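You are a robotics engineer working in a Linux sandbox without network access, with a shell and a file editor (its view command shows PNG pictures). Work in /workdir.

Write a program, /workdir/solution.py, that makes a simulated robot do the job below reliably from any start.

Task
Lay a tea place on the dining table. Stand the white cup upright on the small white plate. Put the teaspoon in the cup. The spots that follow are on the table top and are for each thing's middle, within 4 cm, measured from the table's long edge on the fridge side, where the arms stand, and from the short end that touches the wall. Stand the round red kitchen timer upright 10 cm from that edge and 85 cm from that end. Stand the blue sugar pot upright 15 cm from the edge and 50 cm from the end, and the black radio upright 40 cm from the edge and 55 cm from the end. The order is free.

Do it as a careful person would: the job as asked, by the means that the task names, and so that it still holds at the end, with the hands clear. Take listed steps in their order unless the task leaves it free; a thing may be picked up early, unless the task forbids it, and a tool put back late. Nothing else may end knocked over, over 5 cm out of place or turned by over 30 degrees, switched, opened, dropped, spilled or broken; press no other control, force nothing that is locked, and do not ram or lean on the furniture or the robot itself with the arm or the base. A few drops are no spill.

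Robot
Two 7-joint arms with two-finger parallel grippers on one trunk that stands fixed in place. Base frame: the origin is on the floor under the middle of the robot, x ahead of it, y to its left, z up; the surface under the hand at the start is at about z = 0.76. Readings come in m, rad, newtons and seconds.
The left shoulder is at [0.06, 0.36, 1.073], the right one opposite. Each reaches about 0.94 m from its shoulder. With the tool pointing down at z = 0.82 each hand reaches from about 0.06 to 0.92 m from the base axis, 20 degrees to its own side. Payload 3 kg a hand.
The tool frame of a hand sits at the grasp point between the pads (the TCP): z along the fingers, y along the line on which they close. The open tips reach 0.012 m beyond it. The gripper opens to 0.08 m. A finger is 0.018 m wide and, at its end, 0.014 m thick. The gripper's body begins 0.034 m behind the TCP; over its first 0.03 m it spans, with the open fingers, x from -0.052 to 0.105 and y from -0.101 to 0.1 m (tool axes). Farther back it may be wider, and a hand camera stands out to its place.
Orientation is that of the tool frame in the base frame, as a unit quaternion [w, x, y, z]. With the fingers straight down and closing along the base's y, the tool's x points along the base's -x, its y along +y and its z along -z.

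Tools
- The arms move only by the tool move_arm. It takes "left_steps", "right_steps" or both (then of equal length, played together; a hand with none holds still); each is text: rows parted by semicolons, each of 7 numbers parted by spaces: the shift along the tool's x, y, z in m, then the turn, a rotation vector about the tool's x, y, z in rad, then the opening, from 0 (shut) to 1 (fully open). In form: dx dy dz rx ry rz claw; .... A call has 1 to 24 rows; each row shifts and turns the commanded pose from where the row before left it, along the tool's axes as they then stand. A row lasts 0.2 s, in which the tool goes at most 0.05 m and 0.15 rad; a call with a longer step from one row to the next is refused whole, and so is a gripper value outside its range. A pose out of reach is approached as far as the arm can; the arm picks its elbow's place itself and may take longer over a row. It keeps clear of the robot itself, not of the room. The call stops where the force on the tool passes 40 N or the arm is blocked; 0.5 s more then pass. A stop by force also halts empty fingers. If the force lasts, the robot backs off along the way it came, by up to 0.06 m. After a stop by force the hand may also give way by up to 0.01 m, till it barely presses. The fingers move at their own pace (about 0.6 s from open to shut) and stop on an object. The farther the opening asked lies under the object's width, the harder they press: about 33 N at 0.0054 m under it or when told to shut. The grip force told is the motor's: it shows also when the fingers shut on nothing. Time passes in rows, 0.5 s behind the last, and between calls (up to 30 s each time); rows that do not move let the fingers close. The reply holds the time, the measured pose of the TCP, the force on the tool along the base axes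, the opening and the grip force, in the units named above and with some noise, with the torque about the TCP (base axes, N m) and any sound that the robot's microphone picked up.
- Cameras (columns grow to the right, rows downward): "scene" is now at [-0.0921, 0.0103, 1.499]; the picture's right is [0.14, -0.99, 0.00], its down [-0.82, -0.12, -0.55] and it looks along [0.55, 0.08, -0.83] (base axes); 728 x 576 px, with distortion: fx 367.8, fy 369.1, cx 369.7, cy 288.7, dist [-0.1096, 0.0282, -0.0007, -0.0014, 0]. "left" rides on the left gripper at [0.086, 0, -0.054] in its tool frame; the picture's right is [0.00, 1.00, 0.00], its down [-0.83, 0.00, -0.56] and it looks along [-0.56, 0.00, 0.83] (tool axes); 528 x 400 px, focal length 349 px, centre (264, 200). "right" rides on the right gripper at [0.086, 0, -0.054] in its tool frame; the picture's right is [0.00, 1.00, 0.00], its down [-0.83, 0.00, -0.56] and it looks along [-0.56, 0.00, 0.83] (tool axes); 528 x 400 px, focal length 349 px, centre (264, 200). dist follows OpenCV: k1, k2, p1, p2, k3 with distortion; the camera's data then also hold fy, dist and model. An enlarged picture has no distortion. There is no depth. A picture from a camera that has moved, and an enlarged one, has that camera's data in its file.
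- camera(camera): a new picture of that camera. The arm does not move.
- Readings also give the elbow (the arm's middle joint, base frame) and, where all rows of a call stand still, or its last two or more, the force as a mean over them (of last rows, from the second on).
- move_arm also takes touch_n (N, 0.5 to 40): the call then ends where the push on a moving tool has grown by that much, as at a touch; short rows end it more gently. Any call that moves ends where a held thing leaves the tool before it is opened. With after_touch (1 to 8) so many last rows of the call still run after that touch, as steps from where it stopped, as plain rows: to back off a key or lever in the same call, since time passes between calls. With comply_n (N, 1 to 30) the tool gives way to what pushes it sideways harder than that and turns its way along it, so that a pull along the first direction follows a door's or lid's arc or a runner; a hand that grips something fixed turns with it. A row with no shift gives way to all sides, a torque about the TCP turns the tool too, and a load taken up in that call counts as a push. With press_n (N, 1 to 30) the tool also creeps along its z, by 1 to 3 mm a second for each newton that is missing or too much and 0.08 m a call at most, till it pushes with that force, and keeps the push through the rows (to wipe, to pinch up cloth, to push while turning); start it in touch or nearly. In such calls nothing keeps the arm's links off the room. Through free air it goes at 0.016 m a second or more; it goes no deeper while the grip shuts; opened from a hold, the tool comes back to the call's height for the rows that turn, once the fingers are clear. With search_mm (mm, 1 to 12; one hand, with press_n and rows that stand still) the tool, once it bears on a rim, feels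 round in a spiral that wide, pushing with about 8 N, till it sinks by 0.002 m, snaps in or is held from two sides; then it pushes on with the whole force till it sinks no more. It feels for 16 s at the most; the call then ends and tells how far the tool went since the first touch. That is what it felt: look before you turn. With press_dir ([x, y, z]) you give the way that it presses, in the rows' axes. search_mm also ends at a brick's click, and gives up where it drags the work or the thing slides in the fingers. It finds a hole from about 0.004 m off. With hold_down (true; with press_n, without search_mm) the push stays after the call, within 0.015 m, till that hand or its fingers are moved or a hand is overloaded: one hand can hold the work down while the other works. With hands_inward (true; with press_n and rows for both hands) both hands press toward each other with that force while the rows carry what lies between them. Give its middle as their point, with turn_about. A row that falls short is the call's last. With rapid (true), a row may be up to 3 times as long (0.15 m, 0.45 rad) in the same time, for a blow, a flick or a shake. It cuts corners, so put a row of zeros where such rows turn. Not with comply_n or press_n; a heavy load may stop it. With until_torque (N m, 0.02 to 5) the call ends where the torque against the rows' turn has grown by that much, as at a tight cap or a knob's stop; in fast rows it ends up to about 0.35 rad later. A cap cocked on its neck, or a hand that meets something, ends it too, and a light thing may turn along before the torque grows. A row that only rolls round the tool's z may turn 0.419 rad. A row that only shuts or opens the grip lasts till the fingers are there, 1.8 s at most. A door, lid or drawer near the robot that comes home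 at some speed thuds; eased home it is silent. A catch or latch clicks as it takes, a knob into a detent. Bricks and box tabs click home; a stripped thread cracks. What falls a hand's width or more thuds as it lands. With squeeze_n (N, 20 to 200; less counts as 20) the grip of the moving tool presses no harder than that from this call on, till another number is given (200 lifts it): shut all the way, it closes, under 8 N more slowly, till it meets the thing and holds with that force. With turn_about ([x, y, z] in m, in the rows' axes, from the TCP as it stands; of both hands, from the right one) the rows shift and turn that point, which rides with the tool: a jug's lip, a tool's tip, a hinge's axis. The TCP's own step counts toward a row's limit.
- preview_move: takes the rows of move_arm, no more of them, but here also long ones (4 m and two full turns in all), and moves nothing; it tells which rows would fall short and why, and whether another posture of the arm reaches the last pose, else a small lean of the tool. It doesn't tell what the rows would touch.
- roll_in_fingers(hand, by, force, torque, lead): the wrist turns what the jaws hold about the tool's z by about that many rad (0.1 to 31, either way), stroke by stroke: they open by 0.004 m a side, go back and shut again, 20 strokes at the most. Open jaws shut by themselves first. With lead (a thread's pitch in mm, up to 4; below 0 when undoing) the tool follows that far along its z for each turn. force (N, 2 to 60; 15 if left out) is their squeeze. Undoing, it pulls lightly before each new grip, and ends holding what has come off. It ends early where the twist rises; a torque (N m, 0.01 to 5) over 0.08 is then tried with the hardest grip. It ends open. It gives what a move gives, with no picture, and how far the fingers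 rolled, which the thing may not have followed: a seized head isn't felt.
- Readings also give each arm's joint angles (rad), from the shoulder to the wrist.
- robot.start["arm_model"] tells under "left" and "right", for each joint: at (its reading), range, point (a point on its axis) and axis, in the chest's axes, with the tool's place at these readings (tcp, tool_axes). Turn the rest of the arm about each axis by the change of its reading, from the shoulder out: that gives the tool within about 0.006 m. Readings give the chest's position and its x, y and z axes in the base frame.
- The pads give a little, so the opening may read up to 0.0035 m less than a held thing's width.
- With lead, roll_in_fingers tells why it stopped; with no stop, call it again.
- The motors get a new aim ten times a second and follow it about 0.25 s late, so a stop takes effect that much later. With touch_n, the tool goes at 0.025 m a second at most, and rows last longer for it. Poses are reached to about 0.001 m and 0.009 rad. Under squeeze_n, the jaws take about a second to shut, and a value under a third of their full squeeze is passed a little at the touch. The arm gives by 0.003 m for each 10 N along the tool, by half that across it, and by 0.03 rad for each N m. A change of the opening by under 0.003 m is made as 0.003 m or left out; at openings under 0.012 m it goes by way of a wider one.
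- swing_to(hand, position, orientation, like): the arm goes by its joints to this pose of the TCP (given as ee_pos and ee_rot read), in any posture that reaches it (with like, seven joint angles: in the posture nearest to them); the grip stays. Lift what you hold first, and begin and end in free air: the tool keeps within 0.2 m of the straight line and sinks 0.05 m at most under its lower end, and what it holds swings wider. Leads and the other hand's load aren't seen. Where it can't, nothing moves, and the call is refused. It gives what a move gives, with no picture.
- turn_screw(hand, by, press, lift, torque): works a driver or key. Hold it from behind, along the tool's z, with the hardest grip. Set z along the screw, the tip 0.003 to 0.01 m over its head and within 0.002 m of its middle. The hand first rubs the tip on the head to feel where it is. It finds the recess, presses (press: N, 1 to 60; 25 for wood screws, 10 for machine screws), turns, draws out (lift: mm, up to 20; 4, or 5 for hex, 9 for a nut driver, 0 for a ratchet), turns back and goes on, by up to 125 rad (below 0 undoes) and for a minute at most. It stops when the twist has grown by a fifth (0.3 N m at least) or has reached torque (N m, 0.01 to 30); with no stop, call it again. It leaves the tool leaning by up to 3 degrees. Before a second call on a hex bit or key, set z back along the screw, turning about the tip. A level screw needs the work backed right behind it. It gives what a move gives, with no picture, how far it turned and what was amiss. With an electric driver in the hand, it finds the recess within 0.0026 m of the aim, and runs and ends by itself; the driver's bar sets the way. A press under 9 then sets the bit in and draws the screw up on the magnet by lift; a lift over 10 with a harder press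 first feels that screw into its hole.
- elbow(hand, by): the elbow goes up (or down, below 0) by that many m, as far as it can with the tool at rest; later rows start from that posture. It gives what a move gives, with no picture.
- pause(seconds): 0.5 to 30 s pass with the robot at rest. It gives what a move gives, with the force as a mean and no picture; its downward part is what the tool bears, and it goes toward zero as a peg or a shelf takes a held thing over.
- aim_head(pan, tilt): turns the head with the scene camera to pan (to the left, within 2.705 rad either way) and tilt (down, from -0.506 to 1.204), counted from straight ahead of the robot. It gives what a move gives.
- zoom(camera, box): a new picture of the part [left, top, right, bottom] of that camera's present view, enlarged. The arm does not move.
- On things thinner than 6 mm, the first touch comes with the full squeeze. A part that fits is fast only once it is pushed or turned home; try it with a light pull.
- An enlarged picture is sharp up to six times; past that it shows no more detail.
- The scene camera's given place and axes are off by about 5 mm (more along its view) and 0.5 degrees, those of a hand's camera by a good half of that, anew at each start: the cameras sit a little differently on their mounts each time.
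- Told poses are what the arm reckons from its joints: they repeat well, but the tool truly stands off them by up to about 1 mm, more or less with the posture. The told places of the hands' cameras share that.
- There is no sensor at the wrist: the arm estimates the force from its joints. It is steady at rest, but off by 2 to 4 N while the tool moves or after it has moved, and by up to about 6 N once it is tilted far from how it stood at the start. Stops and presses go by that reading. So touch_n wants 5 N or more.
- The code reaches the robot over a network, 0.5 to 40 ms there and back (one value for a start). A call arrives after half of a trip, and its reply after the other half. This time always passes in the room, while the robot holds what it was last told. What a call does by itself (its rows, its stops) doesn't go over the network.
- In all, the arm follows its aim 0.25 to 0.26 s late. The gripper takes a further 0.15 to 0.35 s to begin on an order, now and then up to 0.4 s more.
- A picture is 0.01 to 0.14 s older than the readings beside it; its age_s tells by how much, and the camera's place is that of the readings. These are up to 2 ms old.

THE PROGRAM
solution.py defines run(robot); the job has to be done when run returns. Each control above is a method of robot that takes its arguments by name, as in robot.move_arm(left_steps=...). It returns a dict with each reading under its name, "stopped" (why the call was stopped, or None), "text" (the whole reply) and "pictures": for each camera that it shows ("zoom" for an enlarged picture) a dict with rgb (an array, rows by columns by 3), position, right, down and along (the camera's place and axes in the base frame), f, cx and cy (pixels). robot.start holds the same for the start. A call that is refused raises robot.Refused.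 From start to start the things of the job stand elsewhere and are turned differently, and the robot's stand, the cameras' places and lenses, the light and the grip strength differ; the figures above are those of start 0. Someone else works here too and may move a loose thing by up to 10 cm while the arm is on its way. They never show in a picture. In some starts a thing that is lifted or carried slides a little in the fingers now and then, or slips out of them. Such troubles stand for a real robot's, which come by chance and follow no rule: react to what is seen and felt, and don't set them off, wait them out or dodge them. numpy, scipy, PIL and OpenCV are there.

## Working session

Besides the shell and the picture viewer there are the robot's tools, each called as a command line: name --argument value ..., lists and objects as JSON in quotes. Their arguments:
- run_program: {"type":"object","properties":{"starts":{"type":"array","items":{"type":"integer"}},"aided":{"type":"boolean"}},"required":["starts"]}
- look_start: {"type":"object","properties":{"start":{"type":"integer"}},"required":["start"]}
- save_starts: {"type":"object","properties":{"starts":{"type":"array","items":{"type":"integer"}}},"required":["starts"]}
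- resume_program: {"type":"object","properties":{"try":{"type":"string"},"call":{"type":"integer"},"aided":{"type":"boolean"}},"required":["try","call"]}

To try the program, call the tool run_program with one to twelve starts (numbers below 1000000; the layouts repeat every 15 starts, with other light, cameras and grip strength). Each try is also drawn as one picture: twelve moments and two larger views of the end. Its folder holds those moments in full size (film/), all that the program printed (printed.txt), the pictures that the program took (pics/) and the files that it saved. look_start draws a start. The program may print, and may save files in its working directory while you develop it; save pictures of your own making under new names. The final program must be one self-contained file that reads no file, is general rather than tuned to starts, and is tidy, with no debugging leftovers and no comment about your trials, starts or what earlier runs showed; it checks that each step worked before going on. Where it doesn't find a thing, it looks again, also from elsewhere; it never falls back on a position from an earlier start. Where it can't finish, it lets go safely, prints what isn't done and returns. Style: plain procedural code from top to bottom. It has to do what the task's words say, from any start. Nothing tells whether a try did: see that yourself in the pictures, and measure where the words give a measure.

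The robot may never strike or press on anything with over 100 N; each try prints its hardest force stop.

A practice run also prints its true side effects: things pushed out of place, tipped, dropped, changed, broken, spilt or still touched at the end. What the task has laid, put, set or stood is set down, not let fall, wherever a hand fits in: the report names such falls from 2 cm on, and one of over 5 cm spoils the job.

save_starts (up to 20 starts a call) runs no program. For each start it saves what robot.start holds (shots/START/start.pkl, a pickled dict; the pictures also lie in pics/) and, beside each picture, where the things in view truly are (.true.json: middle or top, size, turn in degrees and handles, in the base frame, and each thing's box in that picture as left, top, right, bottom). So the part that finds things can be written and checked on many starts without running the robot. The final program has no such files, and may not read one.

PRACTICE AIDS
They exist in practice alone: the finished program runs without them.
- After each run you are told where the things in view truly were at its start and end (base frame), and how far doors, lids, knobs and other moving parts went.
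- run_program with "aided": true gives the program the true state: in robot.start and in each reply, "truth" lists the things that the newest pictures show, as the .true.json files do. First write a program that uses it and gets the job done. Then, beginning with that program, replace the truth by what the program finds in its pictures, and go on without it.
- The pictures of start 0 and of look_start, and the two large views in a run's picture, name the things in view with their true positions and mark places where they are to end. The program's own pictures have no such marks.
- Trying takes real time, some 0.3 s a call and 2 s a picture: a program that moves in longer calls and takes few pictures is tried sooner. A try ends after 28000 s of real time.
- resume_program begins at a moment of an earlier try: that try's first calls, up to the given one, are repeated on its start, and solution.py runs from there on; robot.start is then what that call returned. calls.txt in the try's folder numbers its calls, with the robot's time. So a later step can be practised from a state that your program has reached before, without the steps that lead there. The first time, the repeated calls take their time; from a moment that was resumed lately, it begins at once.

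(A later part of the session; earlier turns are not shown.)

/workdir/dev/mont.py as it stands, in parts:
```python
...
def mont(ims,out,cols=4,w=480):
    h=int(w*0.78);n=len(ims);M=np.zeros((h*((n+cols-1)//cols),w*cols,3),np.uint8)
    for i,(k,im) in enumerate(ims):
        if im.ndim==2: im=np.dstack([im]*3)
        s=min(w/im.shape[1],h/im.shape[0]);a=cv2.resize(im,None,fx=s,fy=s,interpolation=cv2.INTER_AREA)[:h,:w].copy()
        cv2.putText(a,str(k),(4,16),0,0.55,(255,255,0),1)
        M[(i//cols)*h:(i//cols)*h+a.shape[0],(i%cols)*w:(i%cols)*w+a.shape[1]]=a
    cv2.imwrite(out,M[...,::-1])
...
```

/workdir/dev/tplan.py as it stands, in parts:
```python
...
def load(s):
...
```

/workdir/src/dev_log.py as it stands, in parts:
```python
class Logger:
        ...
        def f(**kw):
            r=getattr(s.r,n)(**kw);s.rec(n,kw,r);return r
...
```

View /workdir/runs/006_start3/film.png

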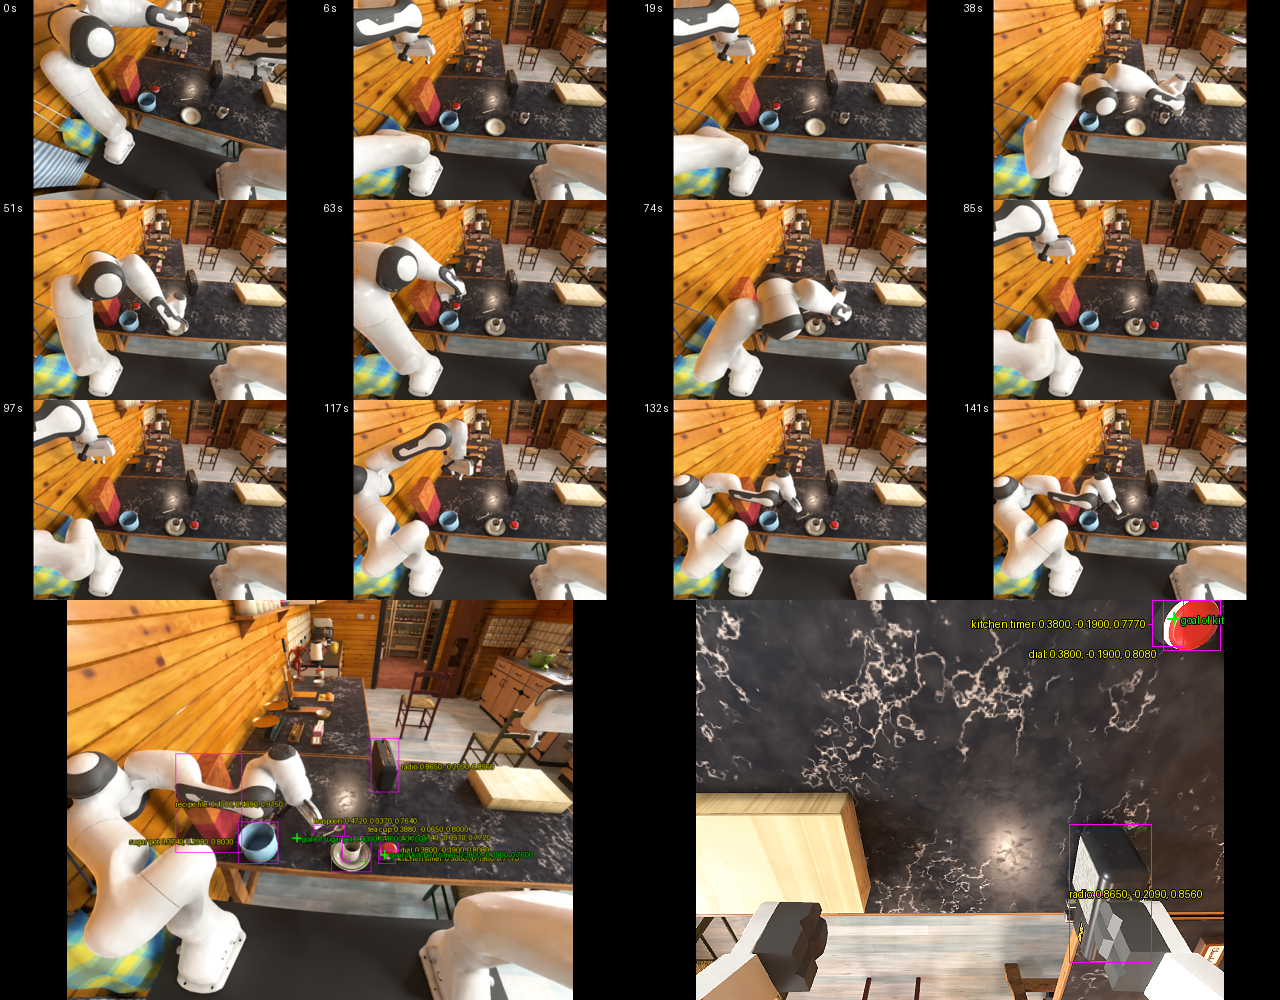

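```bash
cd /workdir && cat > dev/elb.py <<'E'
import pickle,sys,numpy as np
np.set_printoptions(precision=2,suppress=True,linewidth=200)
L=pickle.load(open(sys.argv[1]+'/log.pkl','rb'));h=sys.argv[2]
last=None
for i,(n,kw,tag,r) in enumerate(L):
    if n=='start' or (n=='move_arm' and h+'_steps' in kw):
        print(i,'%.0f'%r['clock'],np.array(r[h+'_ee_pos']),'elb',np.array(r[h+'_elbow']),np.array(r[h+'_joint angles']),(r.get('stopped') or '')[:30])
if len(sys.argv)>3:
    for k,v in L[0][3]['arm_model'][h].items(): print(k,v)
E
python3 dev/elb.py runs/006_start3 left 1 | awk 'NR<=32 || /joint|tcp|axes/' | cut -c1-1500
for d in runs/005_* runs/006_*; do python3 - $d <<'E'
import pickle,sys,numpy as np
L=pickle.load(open(sys.argv[1]+'/log.pkl','rb'))
o=[]
for h in('left','right'):
    E=np.array([r[h+'_elbow'] for n,kw,t,r in L if h+'_elbow' in r]);o+=[h,E.min(0).round(2),E.max(0).round(2)]
print(sys.argv[1],*o)
E
done
```

```text
0 0 [0.6  0.18 1.12] elb [0.14 0.33 1.39] [ 0.23  0.02  0.09  1.91 -0.    1.22  0.32] 
1 3 [0.42 0.38 1.26] elb [-0.05  0.38  1.38] [ 0.09 -0.61 -0.1   2.16 -0.06  1.58  0.01] 
7 8 [0.5  0.28 1.16] elb [0.13 0.35 1.39] [ 0.16 -0.02 -0.02  1.82  0.07  1.84  0.15] 
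9 11 [0.62 0.2  1.13] elb [0.17 0.33 1.38] [ 0.23  0.12  0.1   1.76 -0.15  1.34 -1.04] 
11 16 [0.64 0.22 1.13] elb [0.18 0.34 1.38] [ 0.24  0.14 -0.09  1.74  0.27  1.32  1.29] 
13 19 [0.42 0.38 1.26] elb [-0.05  0.41  1.38] [ 0.27 -0.62 -0.23  2.15 -0.13  1.6   0.08] 
29 38 [ 0.46 -0.27  0.9 ] elb [0.23 0.13 1.23] [ 0.86  0.83  0.22  1.29 -0.19  1.04  0.27] 
31 40 [ 0.45 -0.27  0.85] elb [0.24 0.12 1.21] [ 0.86  0.89  0.22  1.29 -0.2   0.98  0.27] 
33 42 [ 0.45 -0.27  0.81] elb [0.24 0.11 1.19] [ 0.87  0.97  0.2   1.28 -0.21  0.91  0.28] 
35 44 [ 0.45 -0.27  0.81] elb [0.24 0.12 1.19] [ 0.87  0.96  0.2   1.29 -0.21  0.91  0.28] 
36 45 [ 0.45 -0.27  0.85] elb [0.24 0.12 1.21] [ 0.86  0.89  0.21  1.3  -0.2   0.97  0.28] 
38 48 [ 0.37 -0.05  0.85] elb [0.18 0.24 1.35] [ 0.65  0.29  0.25  2.35 -0.15  0.52  0.19] 
41 49 [ 0.37 -0.05  0.84] elb [0.19 0.23 1.35] [ 0.65  0.33  0.25  2.33 -0.16  0.49  0.19] 
42 51 [ 0.37 -0.05  0.81] elb [0.2  0.22 1.33] [ 0.68  0.4   0.21  2.33 -0.21  0.42  0.23] stopped in row 7 (left hand): 
44 52 [ 0.37 -0.05  0.81] elb [0.2  0.22 1.33] [ 0.67  0.4   0.22  2.33 -0.2   0.43  0.21] 
45 54 [ 0.37 -0.05  0.89] elb [0.16 0.26 1.37] [ 0.63  0.2   0.28  2.34 -0.1   0.61  0.15] 
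47 57 [0.42 0.38 1.26] elb [-0.05  0.39  1.38] [ 0.18 -0.62 -0.16  2.17 -0.09  1.58  0.04] 
51 63 [0.53 0.28 0.88] elb [0.18 0.32 1.38] [ 0.6   0.13 -0.43  2.48  0.1   0.54 -2.52] 
53 64 [0.53 0.28 0.84] elb [0.2  0.3  1.36] [ 0.62  0.25 -0.43  2.48  0.25  0.45 -2.63] 
55 66 [0.53 0.28 0.79] elb [0.24 0.28 1.34] [ 0.54  0.39 -0.32  2.45  0.37  0.33 -2.72] 
57 68 [0.53 0.28 0.79] elb [0.24 0.28 1.34] [ 0.54  0.39 -0.32  2.45  0.37  0.33 -2.72] 
58 69 [0.53 0.28 0.82] elb [0.22 0.29 1.35] [ 0.58  0.32 -0.37  2.47  0.3   0.4  -2.67] 
60 74 [ 0.45 -0.17  0.82] elb [0.15 0.1  1.25] [ 1.39  0.75 -0.49  1.76  0.48  0.75 -0.66] 
61 76 [ 0.38 -0.19  0.82] elb [0.11 0.1  1.26] [ 1.52  0.71 -0.51  1.84  0.51  0.73 -0.32] 
64 76 [ 0.38 -0.19  0.82] elb [0.11 0.1  1.27] [ 1.52  0.71 -0.51  1.85  0.51  0.72 -0.32] 
65 79 [ 0.38 -0.19  0.79] elb [0.11 0.09 1.25] [ 1.52  0.76 -0.5   1.84  0.55  0.67 -0.35] stopped in row 7 (left hand): 
67 80 [ 0.38 -0.19  0.79] elb [0.11 0.09 1.25] [ 1.52  0.76 -0.5   1.84  0.55  0.67 -0.35] 
68 81 [ 0.38 -0.19  0.87] elb [0.11 0.13 1.29] [ 1.57  0.6  -0.56  1.88  0.44  0.78 -0.28] 
70 85 [0.42 0.38 1.26] elb [0.   0.56 1.32] [ 1.06 -0.89 -0.65  2.13 -0.51  1.76  0.51] 
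74 87 [0.43 0.35 1.22] elb [0.02 0.57 1.32] [ 1.11 -0.9  -0.69  2.24 -0.53  1.65  0.47] stopped in row 3 (left hand): 
75 88 [0.42 0.38 1.26] elb [0.01 0.56 1.32] [ 1.06 -0.89 -0.66  2.13 -0.51  1.76  0.5 ] 
79 89 [0.43 0.34 1.21] elb [0.02 0.57 1.32] [ 1.12 -0.89 -0.7   2.25 -0.54  1.63  0.47] stopped in row 3 (left hand): 
tcp [0.5966, 0.183, 0.0516]
tool_axes [[-1.0, 0.0009, -0.0004], [0.0009, 1.0, 0.0007], [0.0004, 0.0007, -1.0]]
runs/005_start1 left [-0.05  0.12  1.07] [0.31 0.43 1.39] right [-0.07 -0.46  1.22] [ 0.3  -0.11  1.4 ]
runs/005_start15 left [-0.05  0.15  1.24] [0.32 0.46 1.39] right [-0.07 -0.44  1.2 ] [ 0.32 -0.12  1.39]
runs/005_start17 left [-0.05  0.15  1.15] [0.37 0.47 1.39] right [-0.07 -0.49  1.2 ] [ 0.33 -0.11  1.4 ]
runs/006_start3 left [-0.05  0.09  1.14] [0.37 0.6  1.39] right [-0.06 -0.4   1.37] [ 0.18 -0.33  1.4 ]
runs/006_start4 left [-0.05  0.12  1.2 ] [0.35 0.48 1.39] right [-0.06 -0.4   1.15] [ 0.37 -0.14  1.4 ]
runs/006_start5 left [-0.05  0.15  1.25] [0.3  0.46 1.39] right [-0.06 -0.52  1.19] [ 0.3 -0.1  1.4]
runs/006_start6 left [-0.05  0.12  1.09] [0.34 0.52 1.4 ] right [-0.07 -0.49  1.2 ] [ 0.28 -0.12  1.39]
runs/006_start7 left [-0.06  0.15  1.21] [0.36 0.46 1.39] right [-0.06 -0.43  1.2 ] [ 0.31 -0.11  1.4 ]
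runs/006_start8 left [-0.05  0.17  1.25] [0.33 0.52 1.39] right [-0.07 -0.48  1.21] [ 0.36 -0.19  1.4 ]
```

```bash
cd /workdir && python3 - <<'E'
import pickle,numpy as np
L=pickle.load(open('runs/006_start3/log.pkl','rb'))
s=L[0][3]
print(s.keys())
for h in('left','right'):
    m=s['arm_model'][h]
    for k,v in m.items():
        if isinstance(v,list) and isinstance(v[0],dict):
            for j in v: print(h,j)
        else: print(h,k,v)
print(s['text'][:1500])
for n,kw,t,r in L:
    if n=='preview_move': print(r);break
E
python3 dev/elb.py runs/006_start8 right | tail -42 | head -14;python3 dev/elb.py runs/006_start6 left | tail -28
```

```text
dict_keys(['stopped', 'text', 'clock', 'left_ee_pos', 'left_ee_rot', 'left_force', 'left_torque', 'left_finger_gap', 'left_grasp_force', 'left_joint angles', 'left_elbow', 'right_ee_pos', 'right_ee_rot', 'right_force', 'right_torque', 'right_finger_gap', 'right_grasp_force', 'right_joint angles', 'right_elbow', 'chest position', 'chest axes', 'head pan, tilt', 'truth', 'arm_model', 'pictures'])
left at [0.22794, 0.01833, 0.09163, 1.90695, -0.00262, 1.21632, 0.31957]
left range [[-2.86234, 2.86234], [-1.72788, 1.72788], [-2.86234, 2.86234], [0.10472, 3.03687], [-2.86234, 2.86234], [-0.57596, 3.12414], [-3.64774, 2.07694]]
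left point [[0.06, 0.36, 0.0], [0.06, 0.36, 0.0], [0.0656, 0.3587, 0.3159], [0.144, 0.3328, 0.3144], [0.513, 0.2106, 0.2586], [0.513, 0.2106, 0.2586], [0.5966, 0.1829, 0.1516]]
left axis [[0.0, 0.0, -1.0], [0.2259, 0.9741, 0.0], [-0.0178, 0.0041, -0.9998], [0.3141, 0.9494, -0.0017], [-0.8902, 0.2952, 0.347], [0.315, 0.9491, 0.0008], [-0.0004, -0.0007, 1.0]]
left slides [False, False, False, False, False, False, False]
left tcp [0.5966, 0.183, 0.0516]
left tool_axes [[-1.0, 0.0009, -0.0004], [0.0009, 1.0, 0.0007], [0.0004, 0.0007, -1.0]]
right at [0.06528, -0.24312, 0.07034, 2.27539, 0.01868, 1.10898, 0.12514]
right range [[-2.86234, 2.86234], [-1.72788, 1.72788], [-2.86234, 2.86234], [0.10472, 3.03687], [-2.86234, 2.86234], [-0.57596, 3.12414], [-3.64774, 2.07694]]
right point [[0.06, -0.36, 0.0], [0.06, -0.36, 0.0], [-0.0159, -0.365, 0.3067], [0.0634, -0.354, 0.3265], [0.4408, -0.3049, 0.2292], [0.4408, -0.3049, 0.2292], [0.5281, -0.2939, 0.1222]]
right axis [[0.0, 0.0, 1.0], [-0.0653, 0.9979, 0.0], [-0.2402, -0.0157, 0.9706], [-0.1332, 0.9909, -0.0169], [0.8882, 0.1118, -0.4457], [-0.125, 0.9922, -0.0002], [-0.0001, -0.0003, -1.0]]
right slides [False, False, False, False, False, False, False]
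right tcp [0.5281, -0.2939, 0.0222]
right tool_axes [[-1.0, -0.0002, 0.0001], [-0.0002, 1.0, -0.0003], [-0.0001, -0.0003, -1.0]]
clock: 0.0
left_ee_pos: [0.5968, 0.1831, 1.1247]
left_ee_rot: [0.0, 0.0, 1.0, 0.0]
left_force: [0.0, 0.0, 0.0]
left_torque: [0.0, 0.0, 0.0]
left_finger_gap: 0.0799
left_grasp_force: 0.1
left_joint angles: [0.229, 0.017, 0.093, 1.908, -0.002, 1.216, 0.319]
left_elbow: [0.1439, 0.3328, 1.387]
right_ee_pos: [0.5281, -0.294, 1.0953]
right_ee_rot: [0.0, 0.0, 1.0, 0.0]
right_force: [0.0, 0.0, 0.0]
right_torque: [0.0, 0.0, 0.0]
right_finger_gap: 0.0799
right_grasp_force: 0.0
right_joint angles: [0.065, -0.243, 0.07, 2.276, 0.019, 1.108, 0.126]
right_elbow: [0.0629, -0.3541, 1.4001]
chest position: [0.0001, 0.0001, 1.0731]
chest axes: [[1.0, 0.0, 0.0], [0.0, 1.0, 0.0], [0.0, 0.0, 1.0]]
head pan, tilt: [0.302, 0.918]
{'stopped': None, 'text': 'every row is in reach', 'every row is in reach': '', 'truth': [{'name': 'tea cup', 'centre': [0.467, -0.288, 0.795], 'size': [0.103, 0.064, 0.07], 'yaw': -48.0, 'tilt': 0, 'foot_top_z': [0.76, 0.83], 'handles': [[0.496, -0.321, 0.8]]}, {'name': 'dessert plate', 'centre': [0.374, -0.05, 0.772], 'size': [0.15, 0.15, 0.024], 'yaw': 162.0, 'tilt': 0, 'foot_top_z': [0.76, 0.784]}, {'name': 'teaspoon', 'centre': [0.54, -0.01, 0.764], 'size': [0.141, 0.029, 0.007], 'yaw': -65.0, 'tilt': 0, 'foot_top_z': [0.76, 0.767]}, {'name': 'kitchen timer', 'centre': [0.528, 0.283, 0.777], 'size': [0.062, 0.062, 0.034], 'yaw': -179.0, 'tilt': 0, 'foot_top_z': [0.76, 0.794]}, {'name': 'dining table', 'top': [0.665, -0.255, 0.76], 'size': [1.79, 0.705], 'yaw': 90.0}, {'name': 'sugar pot', 'centre': [0.374, 0.298, 0.803], 'size': [0.136, 0.132, 0.085], 'yaw': 17.0, 'tilt': 0, 'foot_top_z': [0.76, 0.845]}, {'name': 'radio', 'centre': [0.865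, -0.209, 0.856], 'size': [0.26, 0.086, 0.192], 'yaw': 3.0, 'tilt': 0, 'foot_top_z': [0.76, 0.952], 'handles': [[0.865, -0.209, 0.944]]}, {'name': 'recipe file', 'centre': [0.45, 0.47, 0.915], 'size': [0.08, 0.22, 0.31], 'yaw': 98.0, 'tilt': 0, 'foot_top_z': [0.76, 1.07]}], 'pictures': {}}
45 55 [ 0.64 -0.02  0.89] elb [ 0.25 -0.21  1.29] [ 0.77  0.59 -0.26  1.72  0.2   0.85 -0.5 ] 
47 59 [ 0.4  -0.5   1.26] elb [-0.06 -0.46  1.36] [ 0.39 -0.7  -0.52  2.12 -0.33  1.65 -0.04] 
118 128 [ 0.78 -0.3   1.  ] elb [ 0.35 -0.35  1.22] [ 0.2   0.89 -0.56  1.12  1.22  1.74 -0.57] 
120 130 [ 0.77 -0.26  0.97] elb [ 0.35 -0.32  1.22] [ 0.29  0.88 -0.57  1.23  1.25  1.65 -0.61] 
122 132 [ 0.77 -0.23  0.95] elb [ 0.35 -0.31  1.22] [ 0.32  0.88 -0.55  1.26  1.25  1.61 -0.62] stopped in row 2 (right hand):
124 133 [ 0.78 -0.3   1.  ] elb [ 0.35 -0.35  1.22] [ 0.19  0.88 -0.56  1.12  1.21  1.74 -0.57] 
125 137 [ 0.4  -0.5   1.26] elb [-0.06 -0.45  1.36] [ 0.39 -0.7  -0.51  2.13 -0.32  1.64 -0.04] 
129 140 [ 0.78 -0.3   1.  ] elb [ 0.35 -0.35  1.22] [ 0.2   0.9  -0.59  1.11  1.24  1.75 -0.58] 
131 142 [ 0.77 -0.26  0.97] elb [ 0.35 -0.32  1.22] [ 0.28  0.88 -0.56  1.23  1.24  1.65 -0.61] 
133 144 [ 0.77 -0.23  0.95] elb [ 0.35 -0.31  1.22] [ 0.34  0.89 -0.58  1.27  1.27  1.62 -0.62] stopped in row 2 (right hand):
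135 145 [ 0.78 -0.3   1.  ] elb [ 0.35 -0.35  1.22] [ 0.21  0.89 -0.58  1.12  1.23  1.75 -0.58] 
136 149 [ 0.4  -0.5   1.26] elb [-0.06 -0.46  1.36] [ 0.43 -0.72 -0.54  2.13 -0.34  1.65 -0.02] 
140 153 [ 0.78 -0.3   1.  ] elb [ 0.35 -0.34  1.22] [ 0.23  0.9  -0.63  1.12  1.25  1.76 -0.58] 
142 154 [ 0.77 -0.26  0.97] elb [ 0.35 -0.32  1.22] [ 0.3   0.89 -0.59  1.22  1.26  1.66 -0.61] 
64 74 [ 0.43 -0.14  0.82] elb [0.19 0.15 1.29] [ 1.03  0.59 -0.1   1.94  0.1   0.61 -0.19] 
65 76 [ 0.43 -0.14  0.79] elb [0.2  0.14 1.28] [ 1.03  0.65 -0.1   1.92  0.1   0.59 -0.18] stopped in row 7 (left hand): 
67 77 [ 0.43 -0.14  0.79] elb [0.2  0.14 1.28] [ 1.03  0.65 -0.1   1.92  0.1   0.59 -0.18] 
68 78 [ 0.43 -0.14  0.87] elb [0.18 0.18 1.31] [ 1.03  0.48 -0.1   1.94  0.07  0.72 -0.16] 
70 82 [0.42 0.38 1.26] elb [-0.04  0.47  1.36] [ 0.58 -0.69 -0.42  2.16 -0.26  1.62  0.23] 
118 134 [0.66 0.41 0.86] elb [0.27 0.31 1.31] [ 0.43  0.51 -0.53  2.03  0.39  0.7  -2.4 ] 
120 135 [0.65 0.41 0.8 ] elb [0.3  0.3  1.28] [ 0.38  0.65 -0.45  2.    0.48  0.6  -2.46] 
122 137 [0.66 0.41 0.77] elb [0.32 0.3  1.27] [ 0.34  0.69 -0.41  1.99  0.52  0.56 -2.48] 
124 138 [0.66 0.41 0.77] elb [0.32 0.3  1.27] [ 0.35  0.7  -0.41  1.99  0.51  0.56 -2.48] 
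125 141 [0.66 0.41 0.91] elb [0.25 0.32 1.33] [ 0.45  0.42 -0.56  2.03  0.32  0.77 -2.36] 
128 147 [ 0.63 -0.06  0.91] elb [0.24 0.16 1.26] [ 0.99  0.73 -0.46  1.52  0.36  0.99 -0.45] 
129 148 [ 0.67 -0.12  0.91] elb [0.27 0.14 1.19] [ 0.92  0.97 -0.43  1.06  0.38  1.18 -0.24] 
132 150 [ 0.67 -0.12  0.8 ] elb [0.28 0.13 1.13] [ 0.9   1.15 -0.41  1.02  0.44  1.05 -0.25] 
133 152 [ 0.67 -0.12  0.77] elb [0.29 0.13 1.12] [ 0.9   1.2  -0.4   1.    0.43  1.02 -0.25] stopped in row 7 (left hand): 
135 153 [ 0.67 -0.12  0.77] elb [0.29 0.13 1.12] [ 0.9   1.2  -0.4   1.    0.43  1.02 -0.25] 
136 154 [ 0.67 -0.12  0.85] elb [0.28 0.13 1.17] [ 0.91  1.05 -0.41  1.07  0.4   1.1  -0.24] 
138 158 [0.42 0.38 1.26] elb [-0.02  0.52  1.35] [ 0.85 -0.78 -0.57  2.14 -0.39  1.69  0.37] 
142 163 [ 0.65 -0.1   0.86] elb [0.24 0.14 1.23] [ 1.    0.83 -0.42  1.51  0.49  0.71 -0.36] 
144 164 [ 0.66 -0.11  0.8 ] elb [0.26 0.13 1.18] [ 0.97  0.98 -0.38  1.41  0.54  0.65 -0.39] 
146 165 [ 0.66 -0.11  0.77] elb [0.27 0.12 1.17] [ 0.95  1.04 -0.37  1.36  0.54  0.63 -0.38] 
148 167 [ 0.66 -0.11  0.77] elb [0.26 0.12 1.17] [ 0.95  1.04 -0.37  1.35  0.53  0.64 -0.37] 
149 168 [ 0.66 -0.11  0.8 ] elb [0.26 0.13 1.18] [ 0.96  0.99 -0.38  1.38  0.52  0.66 -0.36] 
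152 172 [0.47 0.02 0.97] elb [0.23 0.14 1.25] [ 1.03  0.78 -0.46  1.3   0.15  2.09 -0.22] 
155 173 [0.47 0.02 0.95] elb [0.24 0.14 1.24] [ 1.02  0.81 -0.45  1.32  0.15  2.05 -0.23] 
156 176 [0.47 0.02 0.88] elb [0.24 0.13 1.21] [ 1.02  0.9  -0.45  1.33  0.2   1.94 -0.23] 
158 178 [0.47 0.02 0.88] elb [0.24 0.13 1.21] [ 1.02  0.9  -0.45  1.33  0.2   1.94 -0.23] 
159 179 [ 0.52 -0.02  0.92] elb [0.3  0.14 1.09] [ 0.82  1.27 -0.37  0.48  0.23  2.38 -0.15] 
161 184 [0.42 0.38 1.26] elb [-0.03  0.5   1.36] [ 0.74 -0.74 -0.51  2.15 -0.34  1.66  0.33] 
```

View /workdir/runs/006_start8/film.png

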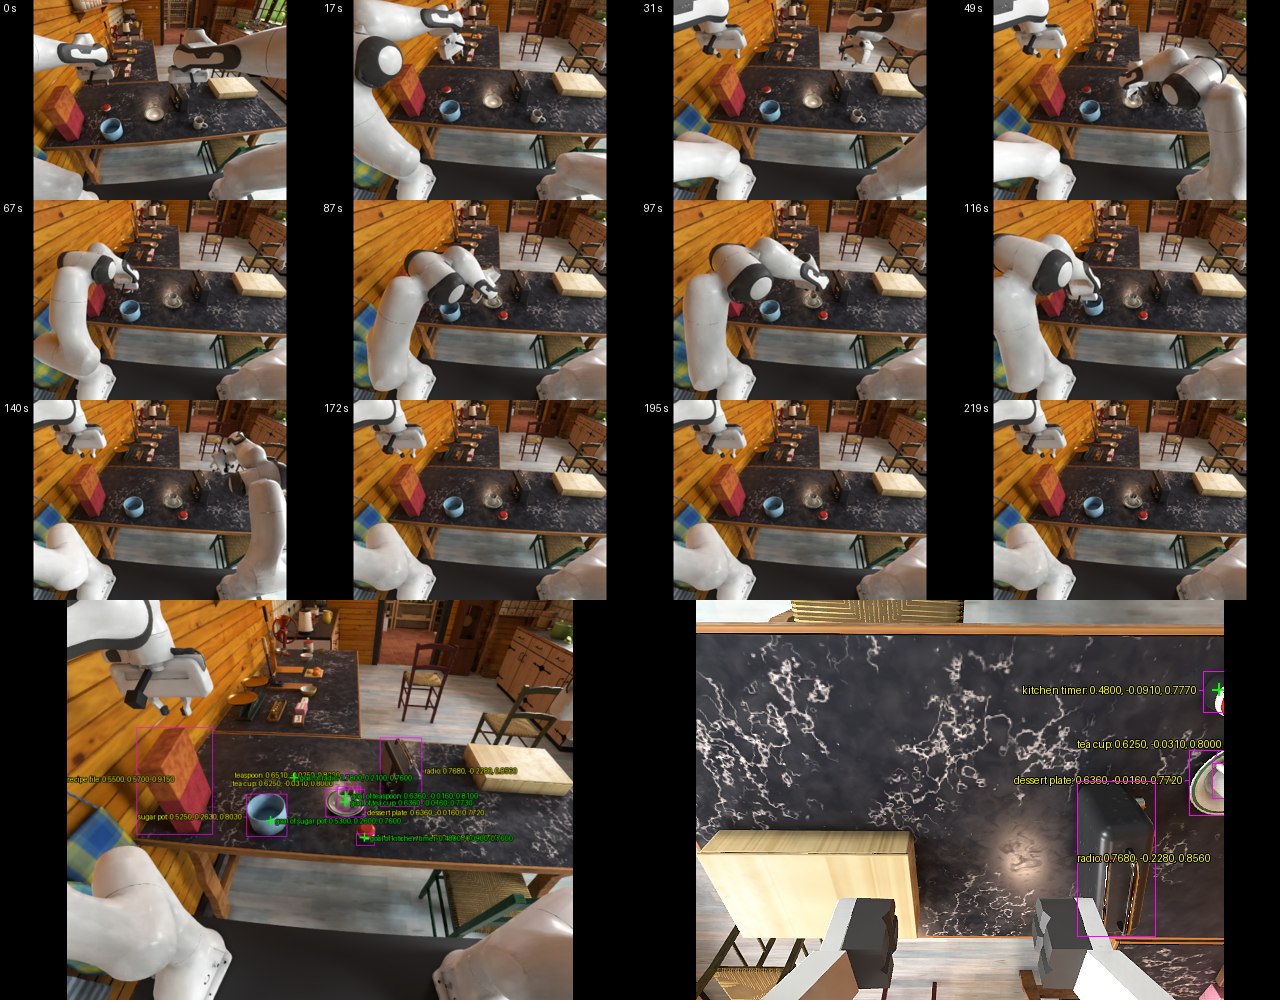

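```bash
cd /workdir && ls runs/006_start4/pics | head -24; cat runs/006_start4/pics/005_zoom.json 2>/dev/null | head -c 600; echo; head -12 runs/006_start4/calls.txt | cut -c1-150
cat > dev/data.py <<'E'
import pickle,glob,json,os,numpy as np,cv2
NM={'tea cup':'cup','dessert plate':'plate','teaspoon':'spoon','kitchen timer':'timer','sugar pot':'pot','radio':'radio','recipe file':'file'}
def place(t):
    n=NM[t['name']];y=np.radians(t['yaw']);p=np.array([*t['centre'][:2],t['foot_top_z'][0],y])
    if n=='cup': p[:2]-=0.0195*np.array([np.cos(y),np.sin(y)])
    if n=='file': p[3]-=np.pi/2
    return p
def load(run):
    """list of shots: dict(tag, cam, pic(no rgb until rgb(shot)), reading, truth)"""
    L=pickle.load(open(run+'/log.pkl','rb'))
    files=sorted(f for f in glob.glob(run+'/pics/*.png') if not os.path.basename(f).startswith('000'))
    out=[];T={};k=0
    for i,(n,kw,tag,r) in enumerate(L):
        for t in r.get('truth') or []:
            if t['name'] in NM: T[NM[t['name']]]=(place(t),t)
            if t['name']=='dining table': T['table']=(np.array([t['top'][0]-0.385,t['top'][1]+0.915,0.76,0]),t)
        if n in('camera','zoom'):
            pic=dict(list(r['pictures'].values())[0]);f=files[k];k+=1
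            assert f.endswith(list(r['pictures'])[0]+'.png'),(f,i)
            out.append(dict(tag=tag,cam=kw['camera'],pic=pic,reading=r,truth=dict(T),file=f,run=run,call=i,fresh=[NM.get(t['name']) for t in r.get('truth') or []]))
    return out
def rgb(s):
    return cv2.imread(s['file'])[...,::-1].copy()
def pic(s): return {**s['pic'],'rgb':rgb(s)}
E
python3 - <<'E'
import sys;sys.path.insert(0,'dev')
from data import *;from mont import mont
S=load('runs/006_start4')
print(len(S),{k:(type(v).__name__) for k,v in S[1]['pic'].items()})
mont([(s['tag'],rgb(s)) for s in S if s['tag']=='survey'][:2]+[(s['tag'],rgb(s)) for s in load('runs/006_start6') if s['tag']=='survey'][:2],'pics/a.png',2,728)
E
```

```text
000_left.json
000_left.png
000_right.json
000_right.png
000_scene.json
000_scene.png
005_scene.json
005_scene.png
006_zoom.json
006_zoom.png
007_zoom.json
007_zoom.png
009_left.json
009_left.png
012_left.json
012_left.png
014_left.json
014_left.png
018_right.json
018_right.png
021_right.json
021_right.png
023_right.json
023_right.png

1 3.3 s move_arm
2 6.5 s move_arm
3 7.6 s aim_head
4 7.6 s camera
5 7.7 s zoom
6 7.7 s zoom
7 10.0 s move_arm
8 10.0 s camera
9 13.4 s move_arm
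10 13.4 s camera
11 18.1 s move_arm
12 18.1 s camera
68 {'position': 'ndarray', 'right': 'ndarray', 'down': 'ndarray', 'along': 'ndarray', 'f': 'float', 'cx': 'float', 'cy': 'float', 'age_s': 'float'}
```

View /workdir/pics/a.png

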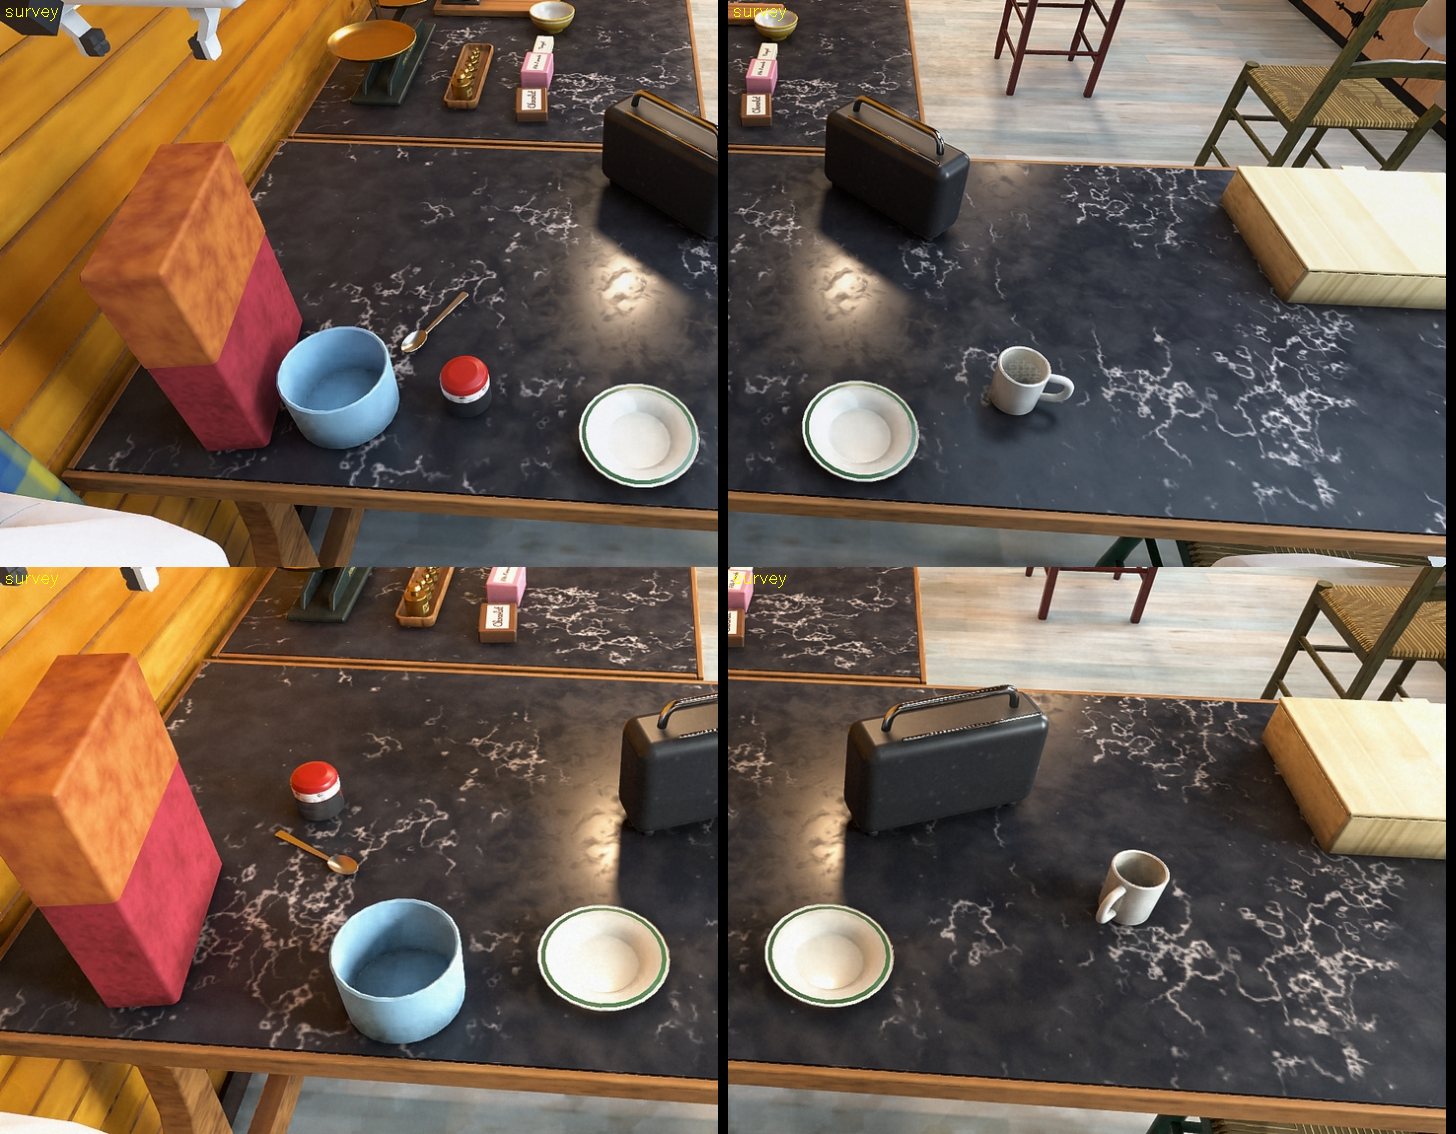

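```bash
cd /workdir && python3 - <<'E'
import sys;sys.path.insert(0,'dev')
from data import *;from mont import mont
S=load('runs/006_start4')
ims=[(s['tag'],rgb(s)) for s in S if s['tag']=='scan']
for n in('cup','timer','spoon','pot','radio'):
    ims+=[(s['tag'],rgb(s)) for s in S if s['cam']!='scene' and s['tag'] in('hover '+n,'near '+n,'at '+n,'over '+n)][-4:]
ims+=[(s['tag'],rgb(s)) for s in S if s['cam']!='scene' and s['tag'] in('left cup','left spoon','left radio','down spoon')]
mont(ims,'pics/a.png',6,290)
E
```

```text
(no output)
```

View /workdir/pics/a.png

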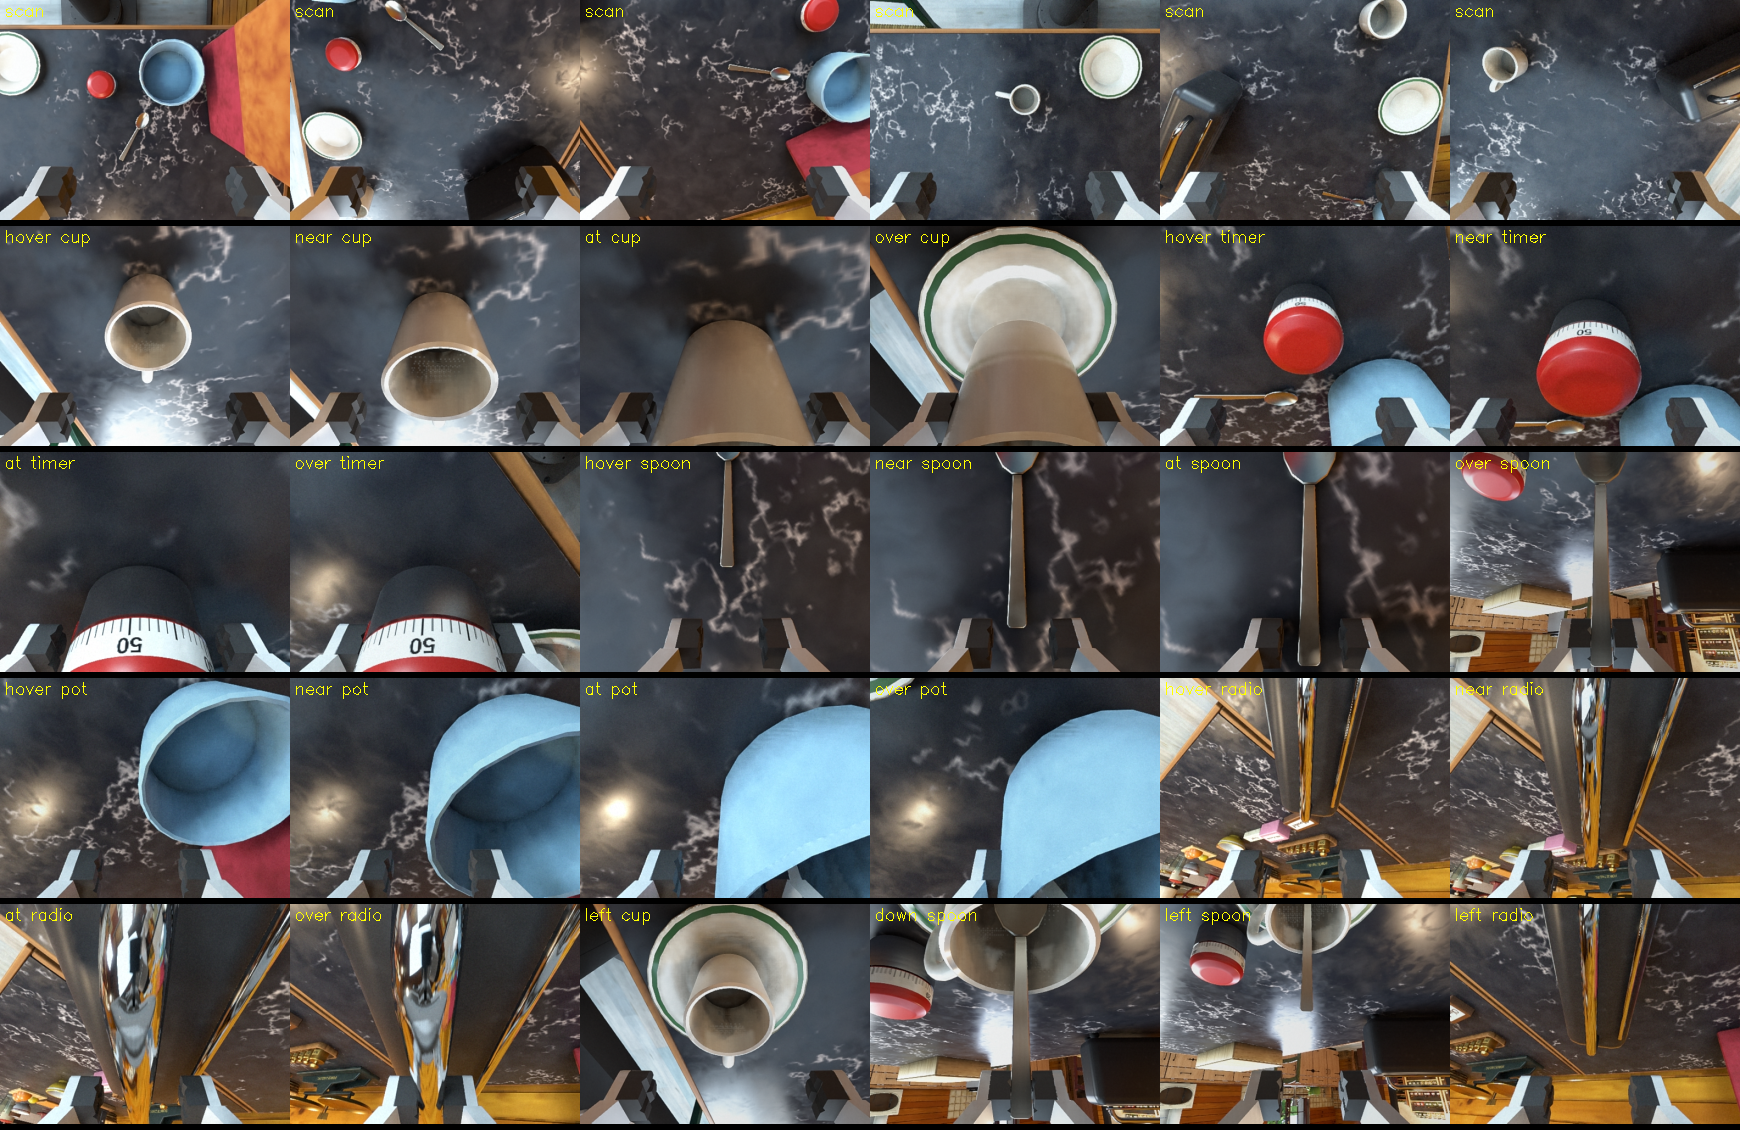

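```bash
cd /workdir && cat > dev/slide.py <<'E'
import sys;sys.path.insert(0,'dev')
from data import *;from base import qR
np.set_printoptions(precision=1,suppress=True)
for run in sys.argv[1:]:
    ref=None
    for s in load(run):
        if s['cam']=='scene': continue
        tag=s['tag'].split()
        if tag[0] not in('at','lifted','over','lost'): continue
        n=tag[1];h=s['cam'];R=qR(s['reading'][h+'_ee_rot']);t=s['truth'][n][1]
        c=R.T@(np.array(t['centre'])-s['reading'][h+'_ee_pos'])*1000
        if tag[0]=='at': ref=c;continue
        if np.linalg.norm(c-ref)>(9 if n=='pot' else 3.5): print(run[5:],s['tag'],c-ref,'tilt',t['tilt'],'gap',s['reading'][h+'_finger_gap'],t['foot_top_z'],n in s['fresh'])
E
python3 dev/slide.py runs/005* runs/006*; grep -h "MOVED\|LOST\|EMPTY" runs/006*/printed.txt | cut -c1-150
```

```text
   111.4 LOST carry [0.4772, 0.03, 0.9276] [1.2, -0.3, -2.1] 0.0108 22.3 [2.847, -1.265, -1.651, 1.676, -1.04, 2.005, 0.438] stopped in row 13 (left h
   39.0 MOVED cup hover [ 0.636 -0.277  0.76  -0.209] [ 0.614 -0.332  0.76  -0.227] [0.6366, -0.2797, 0.8979] [-1.5, 1.3, -0.7] 0.08 0.2 [0.323, 0.344Traceback (most recent call last):
  File "/workdir/dev/slide.py", line 10, in <module>
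    n=tag[1];h=s['cam'];R=qR(s['reading'][h+'_ee_rot']);t=s['truth'][n][1]
                             ~~~~~~~~~~~~^^^^^^^^^^^^^
KeyError: 'right_ee_rot'
```

```bash
cd /workdir && python3 - <<'E'
import pickle
L=pickle.load(open('runs/006_start3/log.pkl','rb'))
for want in('camera','zoom','aim_head'):
    for n,kw,t,r in L[8:] if want=='camera' else L:
        if n==want: print(n,kw,list(r.keys()),r['text'][:300]);break
E
sed -i "s/out=\[\];T={};k=0/out=[];T={};k=0;RD={}/; s/        if n in('camera','zoom'):/        RD={**RD,**r}\n        if n in('camera','zoom'):/; s/reading=r,/reading=RD,/" dev/data.py; python3 dev/slide.py runs/005* runs/006*
```

```text
camera {'camera': 'left'} ['stopped', 'text', 'taken', 'truth', 'pictures'] taken
zoom {'camera': 'scene', 'box': [120, 160, 440, 410]} ['stopped', 'text', '2.14 times; it has an f, cx and cy of its own', 'truth', 'pictures'] 2.14 times; it has an f, cx and cy of its own
aim_head {'pan': 0.08, 'tilt': 0.8} ['stopped', 'text', 'clock', 'left_ee_pos', 'left_ee_rot', 'left_force', 'left_torque', 'left_finger_gap', 'left_grasp_force', 'left_joint angles', 'left_elbow', 'right_ee_pos', 'right_ee_rot', 'right_force', 'right_torque', 'right_finger_gap', 'right_grasp_force', 'right_joint angles', 'right_elbow', 'chest position', 'chest axes', 'head pan, tilt', 'truth', 'pictures'] clock: 6.3
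left_ee_pos: [0.4198, 0.3798, 1.2598]
left_ee_rot: [0.0, 0.0, 1.0, 0.0]
left_force: [1.2, -0.9, -1.5]
left_torque: [0.16, 0.2, -0.12]
left_finger_gap: 0.0799
left_grasp_force: 0.0
left_joint angles: [0.094, -0.606, -0.103, 2.161, -0.059, 1.583, 0.009]
left_elbow: [-0.0509, 0.379, 1.3789]

005_start15 lost cup [  1.2 -48.1  45.4] tilt 0 gap 0.0135 [0.76, 0.83] True
005_start15 over radio [-0.1 -2.6  4.1] tilt 3 gap 0.0118 [0.779, 0.977] True
005_start17 lifted pot [-10.1  -4.9   2.6] tilt 3 gap 0.0048 [0.778, 0.871] True
005_start17 over pot [-10.2  -4.4   2.4] tilt 1 gap 0.0048 [0.781, 0.87] True
006_start6 lifted pot [8.9 3.4 2.1] tilt 2 gap 0.0048 [0.779, 0.871] True
006_start6 over pot [8.9 3.4 2.1] tilt 2 gap 0.0048 [0.781, 0.87] True
```

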